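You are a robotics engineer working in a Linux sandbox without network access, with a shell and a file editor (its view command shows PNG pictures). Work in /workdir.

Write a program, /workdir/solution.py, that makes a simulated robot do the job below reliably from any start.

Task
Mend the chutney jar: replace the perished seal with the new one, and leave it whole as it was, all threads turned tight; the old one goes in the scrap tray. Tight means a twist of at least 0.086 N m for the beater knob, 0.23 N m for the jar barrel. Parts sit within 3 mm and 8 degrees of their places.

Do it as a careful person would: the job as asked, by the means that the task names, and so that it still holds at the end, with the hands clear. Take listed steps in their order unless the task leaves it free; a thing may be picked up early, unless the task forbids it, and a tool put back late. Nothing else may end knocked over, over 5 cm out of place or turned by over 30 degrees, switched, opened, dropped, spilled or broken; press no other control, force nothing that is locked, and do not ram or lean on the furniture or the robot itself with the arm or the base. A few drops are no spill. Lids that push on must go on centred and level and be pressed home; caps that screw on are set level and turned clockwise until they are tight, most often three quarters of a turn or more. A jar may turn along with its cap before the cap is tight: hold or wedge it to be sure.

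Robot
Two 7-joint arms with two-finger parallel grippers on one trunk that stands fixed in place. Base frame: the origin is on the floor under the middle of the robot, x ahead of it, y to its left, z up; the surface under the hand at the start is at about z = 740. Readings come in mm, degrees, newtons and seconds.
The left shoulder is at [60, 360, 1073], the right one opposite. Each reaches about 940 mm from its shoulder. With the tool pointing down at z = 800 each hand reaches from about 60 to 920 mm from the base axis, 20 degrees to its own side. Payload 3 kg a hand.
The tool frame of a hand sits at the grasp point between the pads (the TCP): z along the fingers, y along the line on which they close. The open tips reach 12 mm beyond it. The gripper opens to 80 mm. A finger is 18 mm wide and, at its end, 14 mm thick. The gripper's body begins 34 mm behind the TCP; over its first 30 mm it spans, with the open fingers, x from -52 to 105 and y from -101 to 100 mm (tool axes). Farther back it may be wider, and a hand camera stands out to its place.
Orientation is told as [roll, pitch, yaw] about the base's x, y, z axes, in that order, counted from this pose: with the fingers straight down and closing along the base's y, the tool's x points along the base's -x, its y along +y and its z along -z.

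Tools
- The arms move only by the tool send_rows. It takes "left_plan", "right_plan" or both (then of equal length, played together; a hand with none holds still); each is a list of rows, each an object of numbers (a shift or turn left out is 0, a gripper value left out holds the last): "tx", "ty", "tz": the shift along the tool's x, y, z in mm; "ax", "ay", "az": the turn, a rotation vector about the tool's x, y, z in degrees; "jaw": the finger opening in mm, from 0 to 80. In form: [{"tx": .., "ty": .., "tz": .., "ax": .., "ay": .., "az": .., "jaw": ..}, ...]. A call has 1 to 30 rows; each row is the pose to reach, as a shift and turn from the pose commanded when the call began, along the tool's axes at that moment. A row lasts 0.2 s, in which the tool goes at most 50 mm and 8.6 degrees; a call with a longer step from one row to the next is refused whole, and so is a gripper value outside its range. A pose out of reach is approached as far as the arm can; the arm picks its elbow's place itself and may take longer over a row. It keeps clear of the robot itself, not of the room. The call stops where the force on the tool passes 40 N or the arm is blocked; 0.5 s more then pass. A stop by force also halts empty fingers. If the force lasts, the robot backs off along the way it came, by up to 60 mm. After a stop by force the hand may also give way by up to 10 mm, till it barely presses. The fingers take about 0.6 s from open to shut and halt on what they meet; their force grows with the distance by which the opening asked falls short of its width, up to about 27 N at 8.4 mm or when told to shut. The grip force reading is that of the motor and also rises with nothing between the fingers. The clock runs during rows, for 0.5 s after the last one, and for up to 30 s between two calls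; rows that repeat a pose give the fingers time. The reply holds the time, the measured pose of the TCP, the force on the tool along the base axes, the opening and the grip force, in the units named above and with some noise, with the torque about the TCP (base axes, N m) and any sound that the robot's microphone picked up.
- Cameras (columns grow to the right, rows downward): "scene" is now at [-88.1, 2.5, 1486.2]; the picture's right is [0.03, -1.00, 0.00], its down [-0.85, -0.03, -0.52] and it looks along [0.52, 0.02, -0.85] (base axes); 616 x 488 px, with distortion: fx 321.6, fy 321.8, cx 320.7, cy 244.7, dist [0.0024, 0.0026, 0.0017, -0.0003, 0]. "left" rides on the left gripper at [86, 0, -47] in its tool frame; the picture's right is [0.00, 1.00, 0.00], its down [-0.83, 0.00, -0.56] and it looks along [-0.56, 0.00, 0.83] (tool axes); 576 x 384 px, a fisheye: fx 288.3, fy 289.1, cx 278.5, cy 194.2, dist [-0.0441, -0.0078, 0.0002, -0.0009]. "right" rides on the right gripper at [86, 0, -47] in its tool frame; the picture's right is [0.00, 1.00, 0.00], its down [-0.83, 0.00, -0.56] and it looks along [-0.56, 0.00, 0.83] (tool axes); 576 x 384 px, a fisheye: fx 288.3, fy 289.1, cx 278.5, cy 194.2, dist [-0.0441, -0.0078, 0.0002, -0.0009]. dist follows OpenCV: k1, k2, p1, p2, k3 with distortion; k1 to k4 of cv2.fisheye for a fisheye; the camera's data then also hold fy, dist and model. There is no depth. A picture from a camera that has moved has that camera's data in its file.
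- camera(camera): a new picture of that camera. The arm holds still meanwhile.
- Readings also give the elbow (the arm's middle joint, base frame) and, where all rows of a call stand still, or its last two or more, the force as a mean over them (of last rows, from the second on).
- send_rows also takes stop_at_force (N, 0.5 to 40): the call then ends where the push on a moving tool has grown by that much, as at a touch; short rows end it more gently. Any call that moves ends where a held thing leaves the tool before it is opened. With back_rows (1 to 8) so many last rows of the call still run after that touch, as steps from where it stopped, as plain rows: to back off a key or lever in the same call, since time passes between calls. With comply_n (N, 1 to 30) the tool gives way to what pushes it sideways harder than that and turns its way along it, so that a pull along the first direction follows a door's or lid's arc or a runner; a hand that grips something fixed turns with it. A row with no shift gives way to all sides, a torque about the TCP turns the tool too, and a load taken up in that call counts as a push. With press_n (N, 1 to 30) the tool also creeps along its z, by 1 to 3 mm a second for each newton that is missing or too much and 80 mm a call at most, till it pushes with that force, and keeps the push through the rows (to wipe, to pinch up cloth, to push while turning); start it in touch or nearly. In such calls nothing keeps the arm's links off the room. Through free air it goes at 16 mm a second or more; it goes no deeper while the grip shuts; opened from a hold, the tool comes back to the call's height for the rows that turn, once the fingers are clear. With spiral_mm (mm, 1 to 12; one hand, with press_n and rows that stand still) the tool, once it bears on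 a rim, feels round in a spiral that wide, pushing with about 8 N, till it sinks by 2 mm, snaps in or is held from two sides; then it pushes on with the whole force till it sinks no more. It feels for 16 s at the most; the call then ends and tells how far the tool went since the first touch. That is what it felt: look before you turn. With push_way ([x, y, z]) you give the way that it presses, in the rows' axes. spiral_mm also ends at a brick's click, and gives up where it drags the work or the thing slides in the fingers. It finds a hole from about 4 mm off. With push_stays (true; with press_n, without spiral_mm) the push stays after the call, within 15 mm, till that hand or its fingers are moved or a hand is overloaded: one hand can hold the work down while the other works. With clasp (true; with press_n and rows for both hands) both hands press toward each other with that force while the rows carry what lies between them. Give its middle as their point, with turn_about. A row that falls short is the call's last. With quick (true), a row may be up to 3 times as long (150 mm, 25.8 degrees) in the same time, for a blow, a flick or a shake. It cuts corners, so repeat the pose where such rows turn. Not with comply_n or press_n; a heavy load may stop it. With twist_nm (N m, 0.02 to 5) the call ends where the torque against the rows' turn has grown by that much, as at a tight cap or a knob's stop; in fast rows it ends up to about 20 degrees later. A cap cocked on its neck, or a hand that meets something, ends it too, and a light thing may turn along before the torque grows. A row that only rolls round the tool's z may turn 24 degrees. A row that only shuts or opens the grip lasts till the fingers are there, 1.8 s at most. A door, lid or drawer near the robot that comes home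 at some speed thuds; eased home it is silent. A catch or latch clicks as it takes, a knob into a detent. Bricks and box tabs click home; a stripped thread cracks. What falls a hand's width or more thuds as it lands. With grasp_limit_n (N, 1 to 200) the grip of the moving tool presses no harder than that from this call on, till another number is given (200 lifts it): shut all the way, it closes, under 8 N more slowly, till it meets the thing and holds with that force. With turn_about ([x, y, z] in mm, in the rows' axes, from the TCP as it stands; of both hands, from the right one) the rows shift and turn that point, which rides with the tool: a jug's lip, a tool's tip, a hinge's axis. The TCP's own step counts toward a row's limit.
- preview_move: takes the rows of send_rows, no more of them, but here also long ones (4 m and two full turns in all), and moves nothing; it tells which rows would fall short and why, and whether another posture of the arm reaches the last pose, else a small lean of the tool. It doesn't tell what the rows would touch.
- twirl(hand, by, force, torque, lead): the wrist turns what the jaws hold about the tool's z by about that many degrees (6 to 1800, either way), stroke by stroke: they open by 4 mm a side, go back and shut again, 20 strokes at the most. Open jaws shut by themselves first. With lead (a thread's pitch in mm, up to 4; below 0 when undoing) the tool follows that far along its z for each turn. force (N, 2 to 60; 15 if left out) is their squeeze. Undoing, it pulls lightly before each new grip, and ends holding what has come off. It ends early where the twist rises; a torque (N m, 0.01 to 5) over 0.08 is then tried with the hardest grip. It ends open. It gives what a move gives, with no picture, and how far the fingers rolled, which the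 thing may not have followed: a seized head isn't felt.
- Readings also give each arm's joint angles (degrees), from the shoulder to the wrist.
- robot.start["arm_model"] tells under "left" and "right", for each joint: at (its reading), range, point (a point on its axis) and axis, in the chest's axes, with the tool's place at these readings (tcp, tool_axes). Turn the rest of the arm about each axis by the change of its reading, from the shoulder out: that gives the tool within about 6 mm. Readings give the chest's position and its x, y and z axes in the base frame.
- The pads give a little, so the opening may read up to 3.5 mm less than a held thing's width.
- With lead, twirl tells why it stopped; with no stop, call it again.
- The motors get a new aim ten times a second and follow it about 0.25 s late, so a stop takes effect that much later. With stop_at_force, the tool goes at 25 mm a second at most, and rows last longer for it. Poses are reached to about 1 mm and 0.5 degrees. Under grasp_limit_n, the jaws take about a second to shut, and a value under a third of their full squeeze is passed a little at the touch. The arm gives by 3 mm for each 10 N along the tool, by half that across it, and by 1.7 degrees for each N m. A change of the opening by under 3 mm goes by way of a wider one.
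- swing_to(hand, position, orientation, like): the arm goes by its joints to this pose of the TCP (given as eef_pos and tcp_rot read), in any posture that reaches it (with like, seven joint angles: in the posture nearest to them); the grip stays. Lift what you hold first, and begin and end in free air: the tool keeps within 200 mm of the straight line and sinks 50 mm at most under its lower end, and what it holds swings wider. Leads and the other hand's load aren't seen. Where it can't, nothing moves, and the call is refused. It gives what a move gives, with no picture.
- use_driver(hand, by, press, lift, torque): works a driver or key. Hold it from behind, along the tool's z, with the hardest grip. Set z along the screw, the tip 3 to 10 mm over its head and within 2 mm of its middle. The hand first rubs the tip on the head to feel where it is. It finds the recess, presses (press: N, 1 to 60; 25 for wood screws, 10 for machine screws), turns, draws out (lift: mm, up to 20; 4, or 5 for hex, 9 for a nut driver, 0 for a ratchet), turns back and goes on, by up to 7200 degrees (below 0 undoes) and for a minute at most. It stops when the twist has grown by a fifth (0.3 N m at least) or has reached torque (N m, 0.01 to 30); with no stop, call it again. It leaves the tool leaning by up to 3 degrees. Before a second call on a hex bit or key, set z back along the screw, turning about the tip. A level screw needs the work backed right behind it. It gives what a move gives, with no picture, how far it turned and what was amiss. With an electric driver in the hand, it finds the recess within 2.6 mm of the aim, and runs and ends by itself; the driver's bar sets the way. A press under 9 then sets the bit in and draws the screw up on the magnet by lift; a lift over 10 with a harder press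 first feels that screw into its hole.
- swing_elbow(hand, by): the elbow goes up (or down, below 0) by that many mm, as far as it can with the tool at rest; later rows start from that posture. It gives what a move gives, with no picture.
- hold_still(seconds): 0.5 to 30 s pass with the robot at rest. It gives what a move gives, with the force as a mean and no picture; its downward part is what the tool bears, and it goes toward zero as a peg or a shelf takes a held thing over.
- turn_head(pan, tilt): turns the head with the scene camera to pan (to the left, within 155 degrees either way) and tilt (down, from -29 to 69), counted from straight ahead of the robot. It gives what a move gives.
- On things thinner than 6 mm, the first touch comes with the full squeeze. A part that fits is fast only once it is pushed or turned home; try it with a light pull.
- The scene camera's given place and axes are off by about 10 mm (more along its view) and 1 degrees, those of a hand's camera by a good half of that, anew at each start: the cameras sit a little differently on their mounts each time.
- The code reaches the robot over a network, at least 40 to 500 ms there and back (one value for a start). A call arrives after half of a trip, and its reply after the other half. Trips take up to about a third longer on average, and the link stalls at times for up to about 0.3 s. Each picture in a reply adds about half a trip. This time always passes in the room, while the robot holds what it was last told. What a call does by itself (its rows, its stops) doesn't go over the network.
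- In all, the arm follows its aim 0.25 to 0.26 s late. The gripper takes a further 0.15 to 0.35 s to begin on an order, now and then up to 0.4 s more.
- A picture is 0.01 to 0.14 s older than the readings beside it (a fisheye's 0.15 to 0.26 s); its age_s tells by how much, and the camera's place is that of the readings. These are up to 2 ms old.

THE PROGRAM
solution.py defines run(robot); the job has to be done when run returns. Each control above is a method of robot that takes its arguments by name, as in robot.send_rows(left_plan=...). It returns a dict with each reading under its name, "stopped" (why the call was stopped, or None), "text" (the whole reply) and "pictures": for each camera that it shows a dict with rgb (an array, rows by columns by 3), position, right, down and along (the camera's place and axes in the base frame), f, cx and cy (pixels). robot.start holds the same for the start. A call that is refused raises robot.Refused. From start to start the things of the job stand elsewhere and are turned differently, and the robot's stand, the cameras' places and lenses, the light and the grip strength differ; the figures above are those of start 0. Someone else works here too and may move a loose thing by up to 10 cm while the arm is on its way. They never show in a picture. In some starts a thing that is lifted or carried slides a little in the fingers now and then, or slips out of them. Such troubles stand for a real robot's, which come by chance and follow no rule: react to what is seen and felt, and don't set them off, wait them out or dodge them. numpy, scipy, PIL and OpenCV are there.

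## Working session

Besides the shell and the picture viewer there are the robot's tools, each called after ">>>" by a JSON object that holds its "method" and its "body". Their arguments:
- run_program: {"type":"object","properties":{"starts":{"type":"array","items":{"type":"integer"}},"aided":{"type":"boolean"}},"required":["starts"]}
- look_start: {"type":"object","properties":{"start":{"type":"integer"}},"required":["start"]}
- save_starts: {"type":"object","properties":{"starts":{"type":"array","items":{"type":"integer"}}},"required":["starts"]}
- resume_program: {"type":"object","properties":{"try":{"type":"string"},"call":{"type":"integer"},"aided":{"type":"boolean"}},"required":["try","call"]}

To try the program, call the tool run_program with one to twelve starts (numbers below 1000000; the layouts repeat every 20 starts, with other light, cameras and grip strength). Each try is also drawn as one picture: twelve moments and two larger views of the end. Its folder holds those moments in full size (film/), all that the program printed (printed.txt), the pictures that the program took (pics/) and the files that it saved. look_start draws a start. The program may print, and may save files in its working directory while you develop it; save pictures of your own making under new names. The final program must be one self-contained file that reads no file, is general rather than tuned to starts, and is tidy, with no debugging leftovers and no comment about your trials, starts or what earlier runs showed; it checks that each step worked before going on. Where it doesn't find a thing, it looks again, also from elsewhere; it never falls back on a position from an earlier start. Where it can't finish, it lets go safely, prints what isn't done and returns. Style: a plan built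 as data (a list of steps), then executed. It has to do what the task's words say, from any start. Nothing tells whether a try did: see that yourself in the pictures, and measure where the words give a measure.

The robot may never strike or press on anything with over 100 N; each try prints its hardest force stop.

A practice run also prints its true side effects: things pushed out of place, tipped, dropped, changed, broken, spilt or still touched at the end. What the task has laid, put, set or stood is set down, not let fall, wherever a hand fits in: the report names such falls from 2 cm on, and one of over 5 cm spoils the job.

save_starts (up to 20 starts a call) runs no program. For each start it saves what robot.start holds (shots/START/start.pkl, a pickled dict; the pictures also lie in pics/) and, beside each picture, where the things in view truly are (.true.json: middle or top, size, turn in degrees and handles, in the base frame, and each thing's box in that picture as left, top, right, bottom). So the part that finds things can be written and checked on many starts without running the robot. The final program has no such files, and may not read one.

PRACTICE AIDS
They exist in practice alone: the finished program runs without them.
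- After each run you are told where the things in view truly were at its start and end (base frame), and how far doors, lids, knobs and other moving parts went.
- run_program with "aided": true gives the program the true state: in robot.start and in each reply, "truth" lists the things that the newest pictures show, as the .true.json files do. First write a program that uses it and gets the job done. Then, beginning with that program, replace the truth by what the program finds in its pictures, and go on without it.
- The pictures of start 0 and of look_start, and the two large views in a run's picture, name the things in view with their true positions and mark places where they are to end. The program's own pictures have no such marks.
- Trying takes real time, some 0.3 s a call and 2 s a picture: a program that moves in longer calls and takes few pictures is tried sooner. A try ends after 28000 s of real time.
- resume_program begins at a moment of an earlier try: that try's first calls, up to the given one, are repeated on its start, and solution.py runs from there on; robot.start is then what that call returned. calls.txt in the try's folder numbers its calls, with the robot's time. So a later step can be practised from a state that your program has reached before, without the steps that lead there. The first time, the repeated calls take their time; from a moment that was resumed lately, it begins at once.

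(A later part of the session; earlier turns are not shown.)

```bash
cd /workdir; cat > lg.sh <<'E'
#!/bin/bash
# usage: lg.sh file from to
sed 's/stopped=stopped in row/STOP/; s/the force on the tool changed.*//; s/ (left hand)//; s/ (right hand)//; s/send_ //; s/{.quick.: True} //; s/stop_at_force/saf/; s/, /,/g; s/; the commanded.*//' $1 | awk -v a=$2 -v b=$3 '{if($1 ~ /^[0-9]+$/) n=$1; if(n>=a && n<=b) print}' | grep -v "TEXT" | cut -c1-${4:-190}
E
chmod +x lg.sh; ./lg.sh runs/013_start7/printed.txt 111 310 | grep -v camera | grep -n "TRUTH\|saf\|twirl\|MISS\|off\|heard\|STOP\|MOVED\|relay\|press" | cut -d: -f2-
```

```text
      TRUTH [('nylon washer',[645.0,259.0,743.0],-126.0,0)]
      TRUTH [('jar foot',[696.0,124.0,790.0],-124.0,0),('nylon washer',[645.0,259.0,743.0],-126.0,0)]
121 l {'saf': 2} t 397.3 p [679.8,-28.2,752.5] r [-0.1,0.1,-0.1] F [-0.4,0.3,-0.4] Tz 0.0 w 0.0 25.0 STOP 7: 
      TRUTH [('nylon washer',[645.0,259.0,743.0],-126.0,0)]
      TRUTH [('perished seal',[700.0,122.0,792.0],-126.0,0)]
      TRUTH [('jar foot',[696.0,124.0,790.0],-124.0,0),('perished seal',[701.0,122.0,851.0],-127.0,1)]
relay [572. 100.]
139 l {'saf': 2} t 419.2 p [572.3,100.3,752.8] r [0.1,0.0,-0.2] F [0.1,0.9,0.3] Tz 0.03 w 18.6 31.8 STOP 8: 
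      TRUTH [('perished seal',[573.0,100.0,744.0],-127.0,0)]
      TRUTH [('perished seal',[573.0,100.0,744.0],-127.0,0)]
159 r {'saf': 2} t 448.3 p [676.8,-134.2,757.1] r [0.0,0.1,-0.3] F [0.8,-0.4,-1.2] Tz 0.04 w 18.6 32.4 STOP 9: 
      TRUTH [('perished seal',[677.0,-134.0,748.0],-127.0,0)]
      TRUTH [('new seal',[716.0,377.0,760.0],-82.0,0)]
      TRUTH [('jar foot',[696.0,124.0,790.0],-124.0,0),('new seal',[701.0,120.0,857.0],-83.0,0)]
off [-0.6 -0.3]
180 l {'saf': 2} t 477.8 p [701.6,121.1,837.0] r [-0.1,0.0,0.1] F [-0.2,-0.3,-0.2] Tz 0.03 w 18.7 32.2 STOP 8: 
      TRUTH [('jar foot',[696.0,124.0,790.0],-124.0,0),('new seal',[701.0,121.0,830.0],-83.0,0)]
181 l {'saf': 4} t 479.6 p [701.9,120.0,828.0] r [-0.1,0.0,0.1] F [0.4,-0.4,0.2] Tz 0.0 w 18.7 32.0 STOP 5: 
182 l {'saf': 2} t 486.1 p [702.1,120.4,800.1] r [0.0,0.0,0.1] F [0.4,-0.3,0.1] Tz 0.04 w 18.7 32.1 STOP 29: 
      TRUTH [('jar foot',[697.0,123.0,790.0],-124.0,0),('new seal',[701.0,121.0,792.0],-83.0,0)]
      TRUTH [('nylon washer',[645.0,259.0,743.0],-126.0,0)]
MOVED [680. -28.] [645. 259.]
      TRUTH [('nylon washer',[645.0,259.0,743.0],-126.0,0)]
196 l  t 501.3 p [647.0,259.1,753.5] r [0.1,-0.2,-0.4] F [-1.36,0.16,4.9] Tz 0.01 w 33.7 3.1 STOP 1: the force on the tool passed its limit at 40 N (the readings are from after the stop)
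      TRUTH [('jar foot',[697.0,123.0,790.0],-124.0,0),('nylon washer',[646.0,259.0,743.0],-126.0,0)]
off [-55.9 139.2]
205 l {'saf': 2} t 517.6 p [757.2,-19.0,834.9] r [0.0,0.1,0.2] F [0.8,-0.1,1.2] Tz -0.03 w 38.2 0.0
      TRUTH [('jar foot',[697.0,123.0,790.0],-124.0,0),('nylon washer',[646.0,259.0,743.0],-126.0,0)]
206 l {'saf': 4} t 519.9 p [757.8,-18.8,813.4] r [0.0,0.1,0.2] F [0.2,1.1,0.1] Tz -0.05 w 38.2 0.0
207 l {'saf': 2} t 521.8 p [757.5,-18.7,807.8] r [0.0,0.1,0.2] F [0.0,-0.1,-0.4] Tz 0.02 w 38.2 0.0
      TRUTH [('jar foot',[697.0,123.0,790.0],-124.0,0),('nylon washer',[646.0,259.0,743.0],-126.0,0)]
      TRUTH [('thrust washer',[646.0,260.0,749.0],-126.0,0)]
      TRUTH [('jar foot',[697.0,123.0,790.0],-124.0,0),('thrust washer',[701.0,120.0,860.0],-126.0,0)]
off [ 0.5 -0.3]
226 l {'saf': 2} t 543.9 p [702.1,120.8,838.9] r [0.0,0.1,-0.3] F [-0.3,0.1,0.5] Tz 0.01 w 25.5 32.4 STOP 7: 
      TRUTH [('jar foot',[697.0,123.0,790.0],-124.0,0),('thrust washer',[702.0,121.0,835.0],-126.0,0)]
MISS
227 l {'press_n': 6,'spiral_mm': 3} t 548.7 p [701.5,121.3,809.8] r [-0.1,0.0,-0.3] F [-0.6,-0.06,2.01] Tz 0.01 w 25.5 32.5 STOP 4: it sank and bears again,or is held from two sides
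228 l {'saf': 4} t 550.0 p [701.8,121.4,818.7] r [-0.1,-0.1,-0.4] F [0.2,-0.9,-0.1] Tz 0.03 w 25.5 32.2
229 l {'saf': 2} t 551.7 p [702.0,121.1,813.2] r [-0.1,0.0,-0.4] F [0.2,0.5,-0.2] Tz 0.02 w 25.5 31.6
      TRUTH [('jar foot',[698.0,124.0,790.0],-124.0,0),('thrust washer',[702.0,121.0,806.0],-126.0,0)]
      TRUTH [('wire beater',[613.0,-18.0,746.0],-124.0,0)]
MOVED [580.  32.] [613. -18.]
      TRUTH [('wire beater',[622.0,-32.0,746.0],-124.0,0)]
      TRUTH [('jar foot',[698.0,124.0,790.0],-124.0,0),('wire beater',[701.0,121.0,858.0],-124.0,1)]
off [0.  0.1]
252 l {'saf': 2} t 578.0 p [701.2,121.3,838.0] r [-0.1,-0.1,11.0] F [-0.4,-0.7,-0.7] Tz 0.01 w 21.2 31.9 STOP 7: 
      TRUTH [('jar foot',[698.0,124.0,790.0],-124.0,0),('wire beater',[701.0,121.0,831.0],-124.0,1)]
MISS
253 l {'press_n': 6,'spiral_mm': 3} t 586.7 p [697.3,119.8,822.9] r [-0.2,-0.7,11.1] F [-0.52,-0.03,4.82] Tz 0.0 w 21.1 32.0 STOP 4: it sank and bears again,or is held from two sides
254 l {'saf': 4} t 587.6 p [696.5,119.5,825.5] r [-0.3,-0.8,11.1] F [1.8,0.2,0.3] Tz 0.0 w 21.1 32.1
255 l {'saf': 2} t 589.5 p [697.5,119.5,823.2] r [-0.3,-0.8,11.1] F [3.4,1.3,0.6] Tz 0.0 w 21.1 32.5 STOP 6: 
      TRUTH [('jar foot',[696.0,123.0,790.0],-123.0,0),('wire beater',[700.0,120.0,815.0],-122.0,0)]
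      TRUTH [('beater knob',[585.0,152.0,749.0],-116.0,0)]
MOVED [556. 160.] [585. 152.]
      TRUTH [('beater knob',[585.0,152.0,749.0],-116.0,0)]
      TRUTH [('jar foot',[696.0,123.0,790.0],-123.0,0),('beater knob',[702.0,121.0,861.0],-116.0,0)]
off [1.9 0.4]
278 l {'saf': 2} t 614.5 p [699.6,121.1,844.1] r [0.3,0.0,0.1] F [0.2,0.2,0.3] Tz 0.0 w 21.9 32.2 STOP 7: 
      TRUTH [('jar foot',[696.0,123.0,790.0],-123.0,0),('beater knob',[701.0,121.0,836.0],-116.0,0)]
279 twirl l {'by': 1800,'force': 20,'lead': 1,'torque': 0.12} t 677.1 p [699.0,121.7,841.5] r [-0.6,-0.6,119.0] F [0.34,0.07,-0.12] Tz 0.04 w 34.9 0.1 fingers rolled=1140.0 strokes=7
      TRUTH [('jar holder',[701.0,121.0,754.0],-123.0,0),('wire beater',[700.0,121.0,815.0],-122.0,0),('beater knob',[699.0,121.0,829.0],-179.0,0)]
280 twirl l {'by': 1800,'force': 20,'lead': 1,'torque': 0.12} t 736.9 p [697.4,120.5,840.9] r [-1.4,-0.8,118.2] F [0.81,0.05,-0.09] Tz -0.01 w 34.9 0.0 fingers rolled=900.0 strokes=6
      TRUTH [('jar holder',[701.0,121.0,754.0],-123.0,0),('wire beater',[700.0,121.0,815.0],-122.0,0),('beater knob',[699.0,121.0,827.0],-2.0,0)]
281 twirl l {'by': 1800,'force': 20,'lead': 1,'torque': 0.12} t 780.4 p [699.0,119.4,842.1] r [0.6,0.9,-78.1] F [-0.07,0.18,-0.13] Tz -0.01 w 34.5 0.0 fingers rolled=365.0 strokes=5 stopped=
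      TRUTH [('jar holder',[701.0,121.0,754.0],-123.0,0),('wire beater',[700.0,121.0,815.0],-122.0,0),('beater knob',[700.0,121.0,826.0],-23.0,0)]
      TRUTH [('jar barrel',[535.0,-200.0,784.0],58.0,0)]
      TRUTH [('jar foot',[696.0,123.0,790.0],-123.0,0),('jar barrel',[703.0,122.0,897.0],58.0,0)]
298 l {'saf': 4} t 805.3 p [701.1,120.9,868.7] r [-0.1,-0.2,0.0] F [0.3,0.3,-1.0] Tz -0.04 w 67.8 32.4
300 l {'saf': 3} t 808.8 p [700.1,120.5,858.5] r [-0.1,-0.2,0.0] F [0.2,-0.5,-2.6] Tz 0.02 w 67.8 32.3 STOP 9: 
      TRUTH [('jar foot',[696.0,123.0,792.0],-123.0,1),('jar barrel',[701.0,121.0,830.0],58.0,1)]
301 twirl l {'by': 1080,'force': 40,'lead': 3,'torque': 0.35} t 847.2 p [700.8,121.2,853.8] r [-0.1,-0.3,-129.2] F [0.18,-0.13,-0.07] Tz -0.01 w 80.0 0.0 fingers rolled=526.0 strokes=5 stopp
      TRUTH [('jar holder',[701.0,120.0,754.0],-135.0,0),('jar barrel',[701.0,120.0,822.0],-131.0,0),('wire beater',[701.0,120.0,815.0],-133.0,0),('beater knob',[700.0,121.0,826.0],-23.0,0)]
      TRUTH [('chutney jar lid',[540.0,284.0,759.0],-12.0,0)]
```

```bash
cd /workdir; for s in 0 1 2 5 13; do echo == $s; ./lg.sh runs/013_start$s/printed.txt 0 999 220| grep "twirl\|MISS\|heard\|MOVED\|relay\|REACH\|blocked\|passed" | sed 's/{.by.://; s/.force.://; s/.lead.://; s/ r \[[^]]*\]//'; done
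```

```text
== 0
24 r  t 34.1 p [464.3,-62.8,903.8] F [0.6,-0.5,-1.1] Tz 0.03 w 20.7 27.2 heard=pop
46 twirl r  -1080, 40, -3} t 105.9 p [463.1,-62.9,859.6] F [0.0,-0.1,-0.9] Tz -0.02 w 67.7 26.3 fingers rolled=-631.0 strokes=5 stopped=it has come off its thread and is still held
64 twirl r  -1800, 20, -1} t 198.3 p [463.3,-63.1,837.5] F [-0.04,0.05,-0.34] Tz 0.0 w 35.2 0.2 fingers rolled=-990.0 strokes=6
65 twirl r  -1800, 20, -1} t 200.3 p [463.3,-63.2,837.4] F [0.3,-0.2,-0.3] Tz 0.0 w 22.1 16.2 stopped=the grip shut on nothing
66 twirl r  -1800, 20, -1} t 273.2 p [463.2,-64.1,846.7] F [0.4,0.3,-1.7] Tz -0.01 w 21.9 16.3 fingers rolled=-900.0 strokes=6 stopped=it has come off its thread and is still held
72 r  t 281.7 p [467.9,-210.9,821.2] F [1.4,-0.5,0.8] Tz -0.02 w 22.2 26.7 STOP 5: the force on the tool passed its limit at 45 N (the readings are from after the stop)
88 r  t 301.1 p [464.6,88.3,821.3] F [-0.2,-0.7,-0.6] Tz -0.01 w 22.2 27.0 STOP 4: the force on the tool passed its limit at 40 N (the readings are from after the stop)
relay [396.  48.]
MOVED [ 568. -172.] [463. 225.]
194 r  t 427.9 p [463.7,225.1,791.6] F [-0.8,-1.4,4.6] Tz -0.01 w 41.9 0.2 STOP 1: the force on the tool passed its limit at 40 N (the readings are from after the stop)
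195 r  t 429.5 p [466.0,228.3,792.0] F [0.6,-0.1,5.3] Tz -0.01 w 41.9 0.0 STOP 6: the force on the tool passed its limit at 46 N (the readings are from after the stop)
MOVED [572.  44.] [466. -55.]
217 r  t 455.1 p [471.9,-53.4,836.4] F [0.4,0.7,4.8] Tz 0.0 w 41.8 2.3 STOP 3: the force on the tool passed its limit at 40 N (the readings are from after the stop)
219 r  t 456.1 p [475.4,-53.7,835.5] F [-0.3,-1.7,7.7] Tz -0.02 w 42.3 0.2 STOP 2: the force on the tool passed its limit at 43 N (the readings are from after the stop)
220 r  t 457.7 p [477.7,-53.4,835.2] F [-0.4,0.4,8.2] Tz 0.03 w 43.8 1.1 STOP 5: the force on the tool passed its limit at 47 N (the readings are from after the stop)
MOVED [464.  88.] [461. -57.]
242 r  t 482.6 p [463.4,-52.6,841.3] F [-0.2,-0.5,2.1] Tz -0.02 w 50.4 0.6 STOP 3: the force on the tool passed its limit at 61 N (the readings are from after the stop)
244 r  t 483.7 p [466.3,-54.7,841.8] F [-0.2,-0.6,6.8] Tz 0.0 w 50.4 0.5 STOP 2: the force on the tool passed its limit at 40 N (the readings are from after the stop)
245 r  t 485.3 p [467.9,-55.2,841.4] F [0.6,2.6,6.6] Tz 0.04 w 51.4 0.1 STOP 6: the force on the tool passed its limit at 46 N (the readings are from after the stop)
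MOVED [ 464. -212.] [ 475. -101.]
267 r  t 508.5 p [479.1,-97.3,851.1] F [-2.1,0.8,3.7] Tz 0.06 w 36.1 0.2 STOP 3: the force on the tool passed its limit at 42 N (the readings are from after the stop)
269 r  t 509.6 p [485.5,-82.9,850.3] F [1.8,0.5,4.8] Tz -0.02 w 35.7 0.2 STOP 2: the force on the tool passed its limit at 65 N (the readings are from after the stop)
270 r  t 511.4 p [491.5,-73.3,847.6] F [-0.4,0.0,3.0] Tz 0.04 w 36.0 0.3 STOP 6: the force on the tool passed its limit at 52 N (the readings are from after the stop)
279 r  t 519.1 p [464.5,-62.7,864.5] F [-0.7,-0.9,4.1] Tz 0.01 w 0.0 21.5 STOP 4: the force on the tool passed its limit at 47 N (the readings are from after the stop)
281 twirl r  1800, 20, 1,'torque': 0.12} t 521.9 p [464.4,-63.3,864.8] F [-0.09,0.05,0.33] Tz 0.02 w 0.0 0.0 stopped=the jaws are shut,and hold nothing
301 twirl r  1080, 40, 3,'torque': 0.35} t 607.0 p [462.9,-61.4,873.2] F [0.0,-0.12,-0.79] Tz 0.04 w 80.0 0.1 fingers rolled=960.0 strokes=6
302 twirl r  1080, 40, 3,'torque': 0.35} t 610.3 p [461.1,-60.7,875.1] F [-0.63,0.26,0.18] Tz -0.01 w 0.1 20.6 stopped=the jaws are shut,and hold nothing
== 1
23 l  t 30.3 p [599.8,135.7,892.7] F [0.29,-0.13,0.34] Tz -0.02 w 20.5 29.3 heard=pop
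46 twirl l  -1080, 40, -3} t 116.1 p [600.1,135.5,860.6] F [-0.7,0.0,-1.3] Tz -0.01 w 66.8 28.8 fingers rolled=-651.0 strokes=6 stopped=it has come off its thread and is still held
64 twirl l  -1800, 20, -1} t 204.8 p [599.7,136.8,839.6] F [0.02,0.06,-0.18] Tz 0.01 w 34.4 0.1 fingers rolled=-830.0 strokes=6
65 twirl l  -1800, 20, -1} t 267.9 p [600.8,136.0,844.3] F [-0.1,0.09,-0.28] Tz -0.01 w 34.4 0.0 fingers rolled=-720.0 strokes=5
66 twirl l  -1800, 20, -1} t 328.2 p [601.3,136.3,853.4] F [0.4,-0.1,0.2] Tz 0.0 w 21.2 18.5 fingers rolled=-720.0 strokes=5 stopped=it has come off its thread and is still held
MISS
MISS
247 twirl l  1800, 20, 1,'torque': 0.12} t 614.9 p [598.9,135.5,841.7] F [0.15,-0.15,0.09] Tz 0.01 w 34.6 0.1 fingers rolled=1150.0 strokes=7
248 twirl l  1800, 20, 1,'torque': 0.12} t 676.7 p [598.2,135.2,839.9] F [0.28,-0.18,-0.02] Tz 0.0 w 34.7 0.1 fingers rolled=900.0 strokes=6
249 twirl l  1800, 20, 1,'torque': 0.12} t 722.6 p [597.9,136.0,839.7] F [0.31,0.11,0.08] Tz 0.01 w 34.7 0.0 fingers rolled=365.0 strokes=5 stopped=the twist at the wrist rose to t
269 twirl l  1080, 40, 3,'torque': 0.35} t 787.7 p [599.0,133.8,850.7] F [0.29,0.14,-0.17] Tz -0.01 w 80.1 0.1 fingers rolled=536.0 strokes=5 stopped=the twist at the wrist rose t
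== 2
24 r  t 32.5 p [762.4,-70.9,903.8] F [-0.4,-0.1,-0.9] Tz 0.02 w 20.5 32.0 heard=pop
46 twirl r  -1080, 40, -3} t 127.9 p [761.3,-70.9,854.1] F [-0.01,0.0,-0.15] Tz 0.01 w 80.2 0.0 fingers rolled=-675.0 strokes=7
47 twirl r  -1080, 40, -3} t 197.6 p [761.7,-74.5,858.0] F [0.14,0.07,-0.17] Tz 0.0 w 80.2 0.1 fingers rolled=-372.0 strokes=8 stopped=it turns too hard,or the strokes slip,at about 
48 twirl r  -1080, 40, -3} t 224.0 p [762.2,-76.3,859.8] F [-0.3,-0.5,0.0] Tz -0.02 w 67.0 30.4 fingers rolled=-245.0 strokes=4 stopped=the force on the tool passed its limit at 40 
49 twirl r  -1080, 40, -3} t 259.4 p [761.6,-75.5,861.6] F [0.05,0.02,-0.22] Tz 0.04 w 80.0 0.0 fingers rolled=-164.0 strokes=5 stopped=it turns too hard,or the strokes slip,at abou
50 twirl r  -1080, 40, -3} t 299.2 p [760.3,-72.6,869.8] F [-0.1,-0.2,-1.9] Tz -0.01 w 67.8 31.8 fingers rolled=-331.0 strokes=6 stopped=it has come off its thread and is still h
68 twirl r  -1800, 20, -1} t 386.8 p [759.2,-74.6,841.7] F [-0.18,-0.12,-0.29] Tz -0.01 w 35.2 0.2 fingers rolled=-950.0 strokes=6
69 twirl r  -1800, 20, -1} t 462.2 p [758.6,-73.6,848.7] F [0.02,0.05,-0.72] Tz -0.05 w 35.3 0.0 fingers rolled=-900.0 strokes=6
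70 twirl r  -1800, 20, -1} t 493.3 p [757.8,-73.5,855.0] F [-0.5,0.4,0.0] Tz 0.01 w 20.1 18.7 fingers rolled=-360.0 strokes=3 stopped=it has come off its thread and is still held
relay [ 576. -124.]
MISS
MISS
MISS
MISS
273 twirl r  1800, 20, 1,'torque': 0.12} t 773.8 p [762.3,-69.0,841.7] F [0.0,0.18,0.02] Tz 0.01 w 0.0 9.2 fingers rolled=90.0 strokes=2 stopped=the grip shut on nothing
293 twirl r  1080, 40, 3,'torque': 0.35} t 847.7 p [760.3,-73.1,853.1] F [0.02,0.01,-0.02] Tz 0.0 w 80.0 0.0 fingers rolled=582.0 strokes=6 stopped=the twist at the wrist rose to 
== 5
23 r  t 35.7 p [641.5,-42.0,892.6] F [0.23,0.08,0.27] Tz -0.02 w 20.4 26.9 heard=pop
46 twirl r  -1080, 40, -3} t 130.1 p [640.6,-40.9,861.5] F [-0.5,-0.1,-1.5] Tz -0.03 w 67.2 27.5 fingers rolled=-791.0 strokes=6 stopped=it has come off its thread and is still h
64 twirl r  -1800, 20, -1} t 225.3 p [639.8,-43.5,838.7] F [-0.17,0.24,-0.27] Tz -0.01 w 34.7 0.0 fingers rolled=-970.0 strokes=6
65 twirl r  -1800, 20, -1} t 289.7 p [640.2,-42.6,841.3] F [0.08,-0.16,-0.33] Tz 0.03 w 34.7 0.1 fingers rolled=-720.0 strokes=5
66 twirl r  -1800, 20, -1} t 335.4 p [639.8,-43.0,848.0] F [0.5,-0.1,0.1] Tz -0.01 w 21.5 15.5 fingers rolled=-540.0 strokes=4 stopped=it has come off its thread and is still held
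relay [ 584. -160.]
MISS
214 r  t 554.2 p [522.7,-136.7,753.8] F [-1.5,-0.32,5.28] Tz 0.02 w 22.1 27.5 STOP 1: the force on the tool passed its limit at 40 N (the readings are from after the stop)
221 r  t 566.2 p [754.4,50.4,849.7] F [-1.1,-0.3,-0.2] Tz 0.02 w 35.1 0.0 REACH
222 r  t 567.7 p [754.7,49.7,845.3] F [0.4,-0.3,-0.1] Tz -0.02 w 35.1 0.0 REACH
223 r {'saf': 2} t 570.1 p [754.2,50.6,840.1] F [-0.2,-0.2,0.1] Tz 0.02 w 35.1 0.0 REACH
MISS
224 r {'press_n': 6,'spiral_mm': 3} t 582.9 p [753.5,50.4,817.5] F [0.05,0.02,0.0] Tz 0.01 w 35.1 0.1 REACH
MOVED [492. -60.] [434. -13.]
MISS
272 twirl r  1800, 20, 1,'torque': 0.12} t 717.9 p [640.4,-43.3,840.7] F [0.04,-0.12,-0.01] Tz -0.02 w 34.6 0.0 fingers rolled=1000.0 strokes=7
273 twirl r  1800, 20, 1,'torque': 0.12} t 780.0 p [639.8,-43.9,838.9] F [-0.05,0.13,0.12] Tz -0.01 w 34.6 0.1 fingers rolled=900.0 strokes=6
274 twirl r  1800, 20, 1,'torque': 0.12} t 816.3 p [641.2,-43.5,839.9] F [-0.02,0.12,-0.02] Tz -0.01 w 34.2 0.0 fingers rolled=312.0 strokes=4 stopped=the twist at the wrist rose to
294 twirl r  1080, 40, 3,'torque': 0.35} t 895.5 p [641.5,-42.7,852.4] F [0.07,0.06,-0.18] Tz 0.02 w 80.2 0.0 fingers rolled=540.0 strokes=6 stopped=the twist at the wrist rose to 
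== 13
17 swing r  t 20.4 p [402.7,-28.3,865.9] F [-0.1,0.8,0.0] Tz -0.09 w 79.9 0.0 stopped=stopped: the arm was blocked (forearm on something outside)
18 r  t 21.4 p [407.0,-25.4,847.3] F [1.1,0.1,-0.3] Tz -0.02 w 79.9 0.0 STOP 2: the arm was blocked
24 l  t 30.7 p [411.8,96.7,905.5] F [-0.7,0.2,-0.2] Tz 0.02 w 20.7 25.9 heard=pop
46 twirl l  -1080, 40, -3} t 122.2 p [410.8,97.6,861.7] F [0.7,0.2,-0.3] Tz 0.01 w 67.0 26.0 fingers rolled=-781.0 strokes=6 stopped=it has come off its thread and is still held
64 twirl l  -1800, 20, -1} t 204.2 p [412.3,97.4,838.2] F [0.12,-0.14,-0.36] Tz -0.04 w 35.0 0.0 fingers rolled=-780.0 strokes=5
65 twirl l  -1800, 20, -1} t 280.0 p [412.0,97.3,842.7] F [0.11,0.06,-0.44] Tz 0.01 w 34.9 0.1 fingers rolled=-900.0 strokes=6
66 twirl l  -1800, 20, -1} t 324.8 p [411.7,96.8,849.8] F [-0.7,0.8,0.5] Tz -0.06 w 21.4 17.5 fingers rolled=-540.0 strokes=4 stopped=it has come off its thread and is still held
MOVED [452. -48.] [403. -98.]
174 l  t 444.4 p [399.3,-104.4,793.4] F [0.5,-0.4,0.3] Tz -0.01 w 42.3 0.1 STOP 2: the force on the tool passed its limit at 40 N (the readings are from after the stop)
175 l  t 446.0 p [400.4,-108.6,789.7] F [0.1,-0.6,0.7] Tz 0.01 w 42.3 0.1 STOP 6: the force on the tool passed its limit at 40 N (the readings are from after the stop)
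MISS
250 twirl l  1800, 20, 1,'torque': 0.12} t 599.3 p [410.0,97.2,837.5] F [-0.08,-0.12,0.18] Tz -0.02 w 34.6 0.1 fingers rolled=1170.0 strokes=7
251 twirl l  1800, 20, 1,'torque': 0.12} t 659.4 p [410.4,97.6,836.2] F [0.04,-0.15,-0.15] Tz 0.0 w 34.7 0.0 fingers rolled=900.0 strokes=6
252 twirl l  1800, 20, 1,'torque': 0.12} t 682.9 p [410.9,97.9,836.4] F [0.23,0.01,0.29] Tz 0.02 w 34.2 0.0 fingers rolled=87.0 strokes=3 stopped=the twist at the wrist rose to the
272 twirl l  1080, 40, 3,'torque': 0.35} t 746.9 p [411.0,96.8,850.2] F [0.14,0.15,-0.02] Tz 0.03 w 80.0 0.1 fingers rolled=531.0 strokes=5 stopped=the twist at the wrist rose to
```

```bash
cd /workdir; cp solution.py dev/run_mech.py; cat > solution.py <<'E'
import numpy as np
np.set_printoptions(precision=1,suppress=True,sign=' ',floatmode='fixed')
def run(robot):
    for h,sd in (('left',1),('right',-1)):
        aim=np.array(robot.start[h+'_eef_pos'],float)
        def path(pts,tag,**k):
            nonlocal aim
            for i in range(0,len(pts),30):
                rows=[dict(tx=-float(p[0]-aim[0]),ty=float(p[1]-aim[1]),tz=-float(p[2]-aim[2])) for p in pts[i:i+30]]
                r=robot.send_rows(**{h+'_plan':rows},**k); aim=np.array(pts[i:i+30][-1],float)
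            e=np.array(r[h+'_eef_pos'])-aim
            if tag: print(h[0],tag.ljust(14),e,r[h+'_tcp_rot'],r['stopped'] or '')
            return e
        def line(a,b,step): 
            n=int(max(1,np.ceil(np.linalg.norm(b-a)/step))); return [a+(b-a)*i/n for i in range(1,n+1)]
        def go(p,step,tag,hold=0): p=np.array(p,float); return path(line(aim,p,step)+[p]*hold,tag)
        P=np.array([560,120*sd,960.]); Z=np.array([0,0,1.])
        go([*aim[:2],1080],40,''); go([*P[:2],1080],40,'')
        for d in ([-120,0,0],[0,150*sd,0],[-60,-100*sd,0]):
            print('from',d)
            go(P+d,40,''); go(P,40,'fast'); go(P,40,'hold',4); go(P-15*Z,15,'down15 fast'); go(P-25*Z,3,'down10 slow'); go(P-30*Z,1,'down5 slower')
            go(P+d,40,''); go(P,10,'medium'); go(P-25*Z,5,'down25')
            go(P+d,40,''); go(P,40,'fast')
            path([P+np.array([r*np.cos(a),r*np.sin(a),-i]) for i,(r,a) in enumerate(zip(np.linspace(3,0,10),np.arange(10)*1.57))],'spiral'); go(P-25*Z,3,'down16')
        print('creep')
        for ax in (0,1,2):
            for sgn in (1,-1):
                out=[]
                for i in range(7):
                    e=go(aim+np.eye(3)[ax]*0.5*sgn,5,''); out.append(e[ax])
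                print(h[0],ax,sgn,np.array(out),e)
        go([430,380*sd,1080],40,'rest')
E
```

```text
(no output)
```

>>> {"method": "run_program", "body": {"starts": [5], "aided": true}}

```text
start 5: the program ran to its end; ended at 245 s after 168 calls; force stops 0; side effects: none; picture: runs/014_start5/film.png
truly, at the start (base frame, mm): jar holder middle [641.0, -42.0, 754.0], turned -89.0 degrees; jar foot middle [636.0, -42.0, 790.0], turned -89.0 degrees; new seal middle [638.0, 229.0, 760.0], turned -114.0 degrees; jar barrel middle [641.0, -42.0, 822.0], turned -89.0 degrees; chutney jar lid middle [641.0, -42.0, 879.0], turned -89.0 degrees; scrap top [648.0, -307.0, 744.0], turned -87.0 degrees; chutney jar leaflet middle [840.0, 234.0, 873.0], turned -85.0 degrees; spares board middle [638.0, 229.0, 751.0], turned -114.0 degrees; scrap tray middle [648.0, -307.0, 751.0], turned -87.0 degrees
truly, at the end (base frame, mm): jar holder middle [641.0, -42.0, 754.0], turned -89.0 degrees; jar foot middle [636.0, -42.0, 790.0], turned -89.0 degrees; new seal middle [638.0, 229.0, 760.0], turned -114.0 degrees; jar barrel middle [641.0, -42.0, 822.0], turned -89.0 degrees; chutney jar lid middle [641.0, -42.0, 879.0], turned -89.0 degrees; scrap top [648.0, -307.0, 744.0], turned -87.0 degrees; scrap tray middle [648.0, -307.0, 751.0], turned -87.0 degrees; spares board middle [638.0, 229.0, 751.0], turned -114.0 degrees
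.3] [0.0, 0.0, 0.0] 
l down16         [ 0.1  0.5  0.1] [0.0, 0.0, 0.0] 
creep
l 0 1 [-0.4  0.3 -0.3  0.3 -0.3  0.3 -0.2] [-0.2  0.5  0.0]
l 0 -1 [ 0.3  0.8  0.3 -0.1  0.4 -0.2  0.3] [ 0.3  0.6 -0.1]
l 1 1 [ 0.1 -0.4  0.2  0.7  0.1 -0.4  0.3] [ 0.5  0.3  0.0]
l 1 -1 [ 0.7  0.1 -0.5  0.1 -0.3  0.3 -0.4] [ 0.2 -0.4  0.2]
l 2 1 [-0.4  0.3 -0.3 -0.8 -0.3  0.3 -0.3] [ 0.4 -0.2 -0.3]
l 2 -1 [ 0.2  0.7  0.0  0.6  0.0  0.6  0.0] [ 0.4 -0.3  0.0]
l rest           [-0.4 -0.6 -0.8] [-0.1, 0.0, 0.0] 
from [-120, 0, 0]
r fast           [ 0.6  0.3  0.5] [0.0, 0.2, 0.0] 
r hold           [ 0.1  0.3  0.1] [0.0, 0.0, 0.0] 
r down15 fast    [ 0.3  0.4  0.6] [0.0, 0.0, 0.0] 
r down10 slow    [ 0.0  0.3 -0.3] [0.0, 0.0, 0.0] 
r down5 slower   [ 0.2  0.3  0.0] [0.0, 0.0, 0.0] 
r medium         [-0.6 -0.5  0.3] [0.0, 0.0, 0.0] 
r down25         [-0.6  0.1  0.4] [0.0, 0.0, 0.0] 
r fast           [ 0.5  0.2  0.7] [0.0, 0.2, 0.0] 
r spiral         [-0.3  0.8  0.0] [0.0, 0.0, 0.0] 
r down16         [-0.2 -0.3 -0.6] [0.0, 0.0, 0.0] 
from [0, -150, 0]
r fast           [-1.4  0.2 -0.1] [0.0, 0.0, 0.0] 
r hold           [-1.4  0.3 -0.1] [0.0, 0.0, 0.0] 
r down15 fast    [-0.5  0.6  0.7] [0.0, 0.0, 0.0] 
r down10 slow    [-0.4  0.2  0.2] [0.0, 0.0, 0.0] 
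r down5 slower   [ 0.0  0.2 -0.1] [0.0, 0.0, 0.0] 
r medium         [ 0.9  0.0  0.2] [-0.1, 0.0, 0.0] 
r down25         [ 0.2  0.1 -0.1] [0.0, 0.0, 0.0] 
r fast           [-0.2 -1.7 -0.4] [0.0, 0.0, 0.0] 
r spiral         [ 0.5  0.1  0.3] [0.0, 0.0, 0.0] 
r down16         [ 0.3 -0.1  0.3] [0.0, 0.0, 0.0] 
from [-60, 100, 0]
r fast           [-0.2 -0.2  0.1] [0.2, 0.1, 0.0] 
r hold           [-0.3 -0.2 -0.1] [0.0, 0.0, 0.0] 
r down15 fast    [-1.4  0.1  0.2] [0.0, 0.0, 0.0] 
r down10 slow    [ 0.1  0.0  0.1] [0.0, 0.0, 0.0] 
r down5 slower   [ 0.1  0.1  0.1] [0.0, 0.0, 0.0] 
r medium         [ 0.2 -0.6 -0.1] [0.0, 0.0, 0.0] 
r down25         [ 0.0 -0.5 -0.1] [0.0, 0.0, 0.0] 
r fast           [-0.9 -0.3  0.2] [0.1, 0.1, 0.1] 
r spiral         [-0.2 -0.1  0.2] [0.0, 0.0, 0.0] 
r down16         [-0.1  0.0  0.4] [0.0, 0.0, 0.0] 
creep
r 0 1 [-0.7 -0.4  0.4 -0.1  0.3 -0.2  0.4] [ 0.4  0.5  0.5]
r 0 -1 [ 0.4 -0.2  0.4  0.0  0.5  0.0  0.5] [ 0.5  0.2 -0.3]
r 1 1 [-0.2  0.2 -0.3  0.3 -0.2  0.4 -0.2] [ 0.2 -0.2  0.2]
r 1 -1 [ 0.3 -0.3  0.2  0.7  0.2 -0.4  0.2] [ 0.1  0.2  0.2]
r 2 1 [ 0.8  0.3 -0.2  0.2 -0.3  0.1 -0.4] [-0.1  0.2 -0.4]
r 2 -1 [ 0.1 -0.4  0.1  0.6  0.1  0.7  0.0] [-0.1  0.2  0.0]
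r rest           [-0.3  0.5 -0.1] [0.2, -0.1, 0.0]
```

```bash
cd /workdir; cat runs/014_start5/printed.txt; ./lg.sh runs/013_start13/printed.txt 15 20; grep -n "swing" runs/013_start13/calls.txt | cut -c1-300
```

```text
from [-120, 0, 0]
l fast           [ 1.8  0.7  0.0] [0.0, 0.2, 0.0] 
l hold           [ 1.1  0.6 -0.1] [0.0, 0.0, 0.0] 
l down15 fast    [ 0.4  0.8 -0.2] [0.0, 0.0, 0.0] 
l down10 slow    [ 0.0  0.0 -0.3] [0.0, 0.0, 0.0] 
l down5 slower   [ 0.0  0.0  0.6] [0.0, 0.0, 0.0] 
l medium         [ 0.6  0.0 -0.2] [0.0, 0.1, 0.0] 
l down25         [ 0.1  0.1  0.0] [0.0, 0.0, 0.0] 
l fast           [ 0.8  0.3 -0.2] [0.0, 0.2, 0.0] 
l spiral         [-0.1 -0.3  0.0] [0.0, 0.0, 0.0] 
l down16         [-0.1  0.1 -0.2] [0.0, 0.0, 0.0] 
from [0, 150, 0]
l fast           [-0.3 -0.5 -1.0] [0.2, 0.0, 0.0] 
l hold           [-0.3  0.3 -1.2] [0.0, 0.0, 0.0] 
l down15 fast    [-0.3  0.4  0.0] [0.0, 0.0, 0.0] 
l down10 slow    [-0.2  0.5  0.2] [0.0, 0.0, 0.0] 
l down5 slower   [-0.2  0.3  0.2] [0.0, 0.0, 0.0] 
l medium         [-0.3 -0.2  0.2] [0.1, 0.0, 0.0] 
l down25         [ 0.0  0.0 -0.3] [0.0, 0.0, 0.0] 
l fast           [-0.9 -0.5  0.1] [0.2, 0.0, 0.0] 
l spiral         [ 0.0  0.3 -0.1] [0.0, 0.0, 0.0] 
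l down16         [-0.1  0.2  0.4] [0.0, 0.0, 0.0] 
from [-60, -100, 0]
l fast           [ 0.7 -0.8  0.4] [-0.1, 0.1, -0.1] 
l hold           [ 0.6 -0.9  0.2] [0.0, 0.0, 0.0] 
l down15 fast    [ 0.4 -0.7  0.0] [0.0, 0.0, 0.0] 
l down10 slow    [ 0.2  0.1  0.1] [0.0, 0.0, 0.0] 
l down5 slower   [ 0.0 -0.1  0.2] [0.0, 0.0, 0.0] 
l medium         [ 0.1 -0.4 -0.3] [0.0, 0.0, 0.0] 
l down25         [ 0.4 -0.2  0.1] [0.0, 0.0, 0.0] 
l fast           [ 0.3  0.5  0.7] [-0.2, 0.1, 0.0] 
l spiral         [ 0.0  0.3 -0.3] [0.0, 0.0, 0.0] 
l down16         [ 0.1  0.5  0.1] [0.0, 0.0, 0.0] 
creep
l 0 1 [-0.4  0.3 -0.3  0.3 -0.3  0.3 -0.2] [-0.2  0.5  0.0]
l 0 -1 [ 0.3  0.8  0.3 -0.1  0.4 -0.2  0.3] [ 0.3  0.6 -0.1]
l 1 1 [ 0.1 -0.4  0.2  0.7  0.1 -0.4  0.3] [ 0.5  0.3  0.0]
l 1 -1 [ 0.7  0.1 -0.5  0.1 -0.3  0.3 -0.4] [ 0.2 -0.4  0.2]
l 2 1 [-0.4  0.3 -0.3 -0.8 -0.3  0.3 -0.3] [ 0.4 -0.2 -0.3]
l 2 -1 [ 0.2  0.7  0.0  0.6  0.0  0.6  0.0] [ 0.4 -0.3  0.0]
l rest           [-0.4 -0.6 -0.8] [-0.1, 0.0, 0.0] 
from [-120, 0, 0]
r fast           [ 0.6  0.3  0.5] [0.0, 0.2, 0.0] 
r hold           [ 0.1  0.3  0.1] [0.0, 0.0, 0.0] 
r down15 fast    [ 0.3  0.4  0.6] [0.0, 0.0, 0.0] 
r down10 slow    [ 0.0  0.3 -0.3] [0.0, 0.0, 0.0] 
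r down5 slower   [ 0.2  0.3  0.0] [0.0, 0.0, 0.0] 
r medium         [-0.6 -0.5  0.3] [0.0, 0.0, 0.0] 
r down25         [-0.6  0.1  0.4] [0.0, 0.0, 0.0] 
r fast           [ 0.5  0.2  0.7] [0.0, 0.2, 0.0] 
r spiral         [-0.3  0.8  0.0] [0.0, 0.0, 0.0] 
r down16         [-0.2 -0.3 -0.6] [0.0, 0.0, 0.0] 
from [0, -150, 0]
r fast           [-1.4  0.2 -0.1] [0.0, 0.0, 0.0] 
r hold           [-1.4  0.3 -0.1] [0.0, 0.0, 0.0] 
r down15 fast    [-0.5  0.6  0.7] [0.0, 0.0, 0.0] 
r down10 slow    [-0.4  0.2  0.2] [0.0, 0.0, 0.0] 
r down5 slower   [ 0.0  0.2 -0.1] [0.0, 0.0, 0.0] 
r medium         [ 0.9  0.0  0.2] [-0.1, 0.0, 0.0] 
r down25         [ 0.2  0.1 -0.1] [0.0, 0.0, 0.0] 
r fast           [-0.2 -1.7 -0.4] [0.0, 0.0, 0.0] 
r spiral         [ 0.5  0.1  0.3] [0.0, 0.0, 0.0] 
r down16         [ 0.3 -0.1  0.3] [0.0, 0.0, 0.0] 
from [-60, 100, 0]
r fast           [-0.2 -0.2  0.1] [0.2, 0.1, 0.0] 
r hold           [-0.3 -0.2 -0.1] [0.0, 0.0, 0.0] 
r down15 fast    [-1.4  0.1  0.2] [0.0, 0.0, 0.0] 
r down10 slow    [ 0.1  0.0  0.1] [0.0, 0.0, 0.0] 
r down5 slower   [ 0.1  0.1  0.1] [0.0, 0.0, 0.0] 
r medium         [ 0.2 -0.6 -0.1] [0.0, 0.0, 0.0] 
r down25         [ 0.0 -0.5 -0.1] [0.0, 0.0, 0.0] 
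r fast           [-0.9 -0.3  0.2] [0.1, 0.1, 0.1] 
r spiral         [-0.2 -0.1  0.2] [0.0, 0.0, 0.0] 
r down16         [-0.1  0.0  0.4] [0.0, 0.0, 0.0] 
creep
r 0 1 [-0.7 -0.4  0.4 -0.1  0.3 -0.2  0.4] [ 0.4  0.5  0.5]
r 0 -1 [ 0.4 -0.2  0.4  0.0  0.5  0.0  0.5] [ 0.5  0.2 -0.3]
r 1 1 [-0.2  0.2 -0.3  0.3 -0.2  0.4 -0.2] [ 0.2 -0.2  0.2]
r 1 -1 [ 0.3 -0.3  0.2  0.7  0.2 -0.4  0.2] [ 0.1  0.2  0.2]
r 2 1 [ 0.8  0.3 -0.2  0.2 -0.3  0.1 -0.4] [-0.1  0.2 -0.4]
r 2 -1 [ 0.1 -0.4  0.1  0.6  0.1  0.7  0.0] [-0.1  0.2  0.0]
r rest           [-0.3  0.5 -0.1] [0.2, -0.1, 0.0] 
15 camera left cal
calib left [ 2.84  2.03  8.34 -0.28 -0.2  -0.24] [412.08  96.8  870.5 ] 3.326630954731845
16 l t 17.2 p [412.0,98.3,940.0] r [0.1,0.2,-95.6] F [0.4,0.0,0.2] Tz -0.01 w 44.1 0.2
17 swing r  t 20.4 p [402.7,-28.3,865.9] r [36.6,71.2,-51.6] F [-0.1,0.8,0.0] Tz -0.09 w 79.9 0.0 stopped=stopped: the arm was blocked (forearm on something outside)
18 r  t 21.4 p [407.0,-25.4,847.3] r [36.9,71.2,-51.2] F [1.1,0.1,-0.3] Tz -0.02 w 79.9 0.0 STOP 2: the arm was blocked
19 r  t 23.5 p [410.0,86.7,813.0] r [36.9,71.2,-51.2] F [-0.7,-0.2,-0.1] Tz 0.01 w 79.9 0.1
20 r  t 25.2 p [409.7,87.5,813.4] r [35.9,71.7,-52.0] F [-1.61,-0.68,1.25] Tz 0.02 w 69.3 25.9
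17:17 20.4 s swing_to
29:29 38.9 s swing_to
```

```bash
cd /workdir; ls runs/013_start13/film; python3 - <<'E'
import pickle,glob
for f in sorted(glob.glob('runs/013_start13/0[0-3]*.pkl')):
    r=pickle.load(open(f,'rb'))['rep']; print(f,r['right_joint angles'],r['right_elbow'],r['left_joint angles'])
E
```

```text
00_0s.png
01_13s.png
02_32s.png
03_45s.png
04_122s.png
05_204s.png
06_343s.png
07_403s.png
08_472s.png
09_524s.png
10_695s.png
11_776s.png
runs/013_start13/007_scene.pkl [14.6, -33.1, -16.3, 148.2, -9.6, 64.2, 4.9] [-36.5, -409.8, 1379.6] [-2.4, -32.3, -0.6, 148.6, -0.3, 63.8, -2.8]
runs/013_start13/009_cal0.pkl [14.6, -33.1, -16.1, 148.2, -9.7, 64.2, 5.2] [-36.5, -409.8, 1379.6] [11.4, -14.3, 25.4, 144.7, 8.1, 48.6, 30.7]
runs/013_start13/011_cal.pkl [14.6, -33.1, -16.1, 148.2, -9.7, 64.2, 5.2] [-36.5, -409.8, 1379.6] [5.0, -4.6, 32.2, 148.2, 4.2, 35.5, 83.6]
runs/013_start13/013_cal.pkl [14.6, -33.1, -16.1, 148.2, -9.7, 64.2, 5.2] [-36.5, -409.8, 1379.6] [10.7, -4.6, 26.4, 148.2, 3.7, 36.0, -6.3]
runs/013_start13/015_cal.pkl [14.6, -33.1, -16.1, 148.2, -9.7, 64.2, 5.2] [-36.5, -409.8, 1379.6] [15.9, -4.4, 21.1, 147.9, 2.8, 36.5, -95.3]
runs/013_start13/031_held_lid.pkl [-4.7, -32.0, 1.4, 148.6, 0.9, 63.5, -4.1] [-35.3, -352.1, 1386.7] [9.9, -4.7, 27.4, 148.1, 3.5, 36.0, 34.1]
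runs/013_start13/038_put_lid.pkl [-4.7, -32.0, 1.4, 148.6, 0.9, 63.5, -4.0] [-35.3, -352.1, 1386.7] [-2.8, -1.7, 23.5, 166.8, 2.5, 14.7, 18.4]
```

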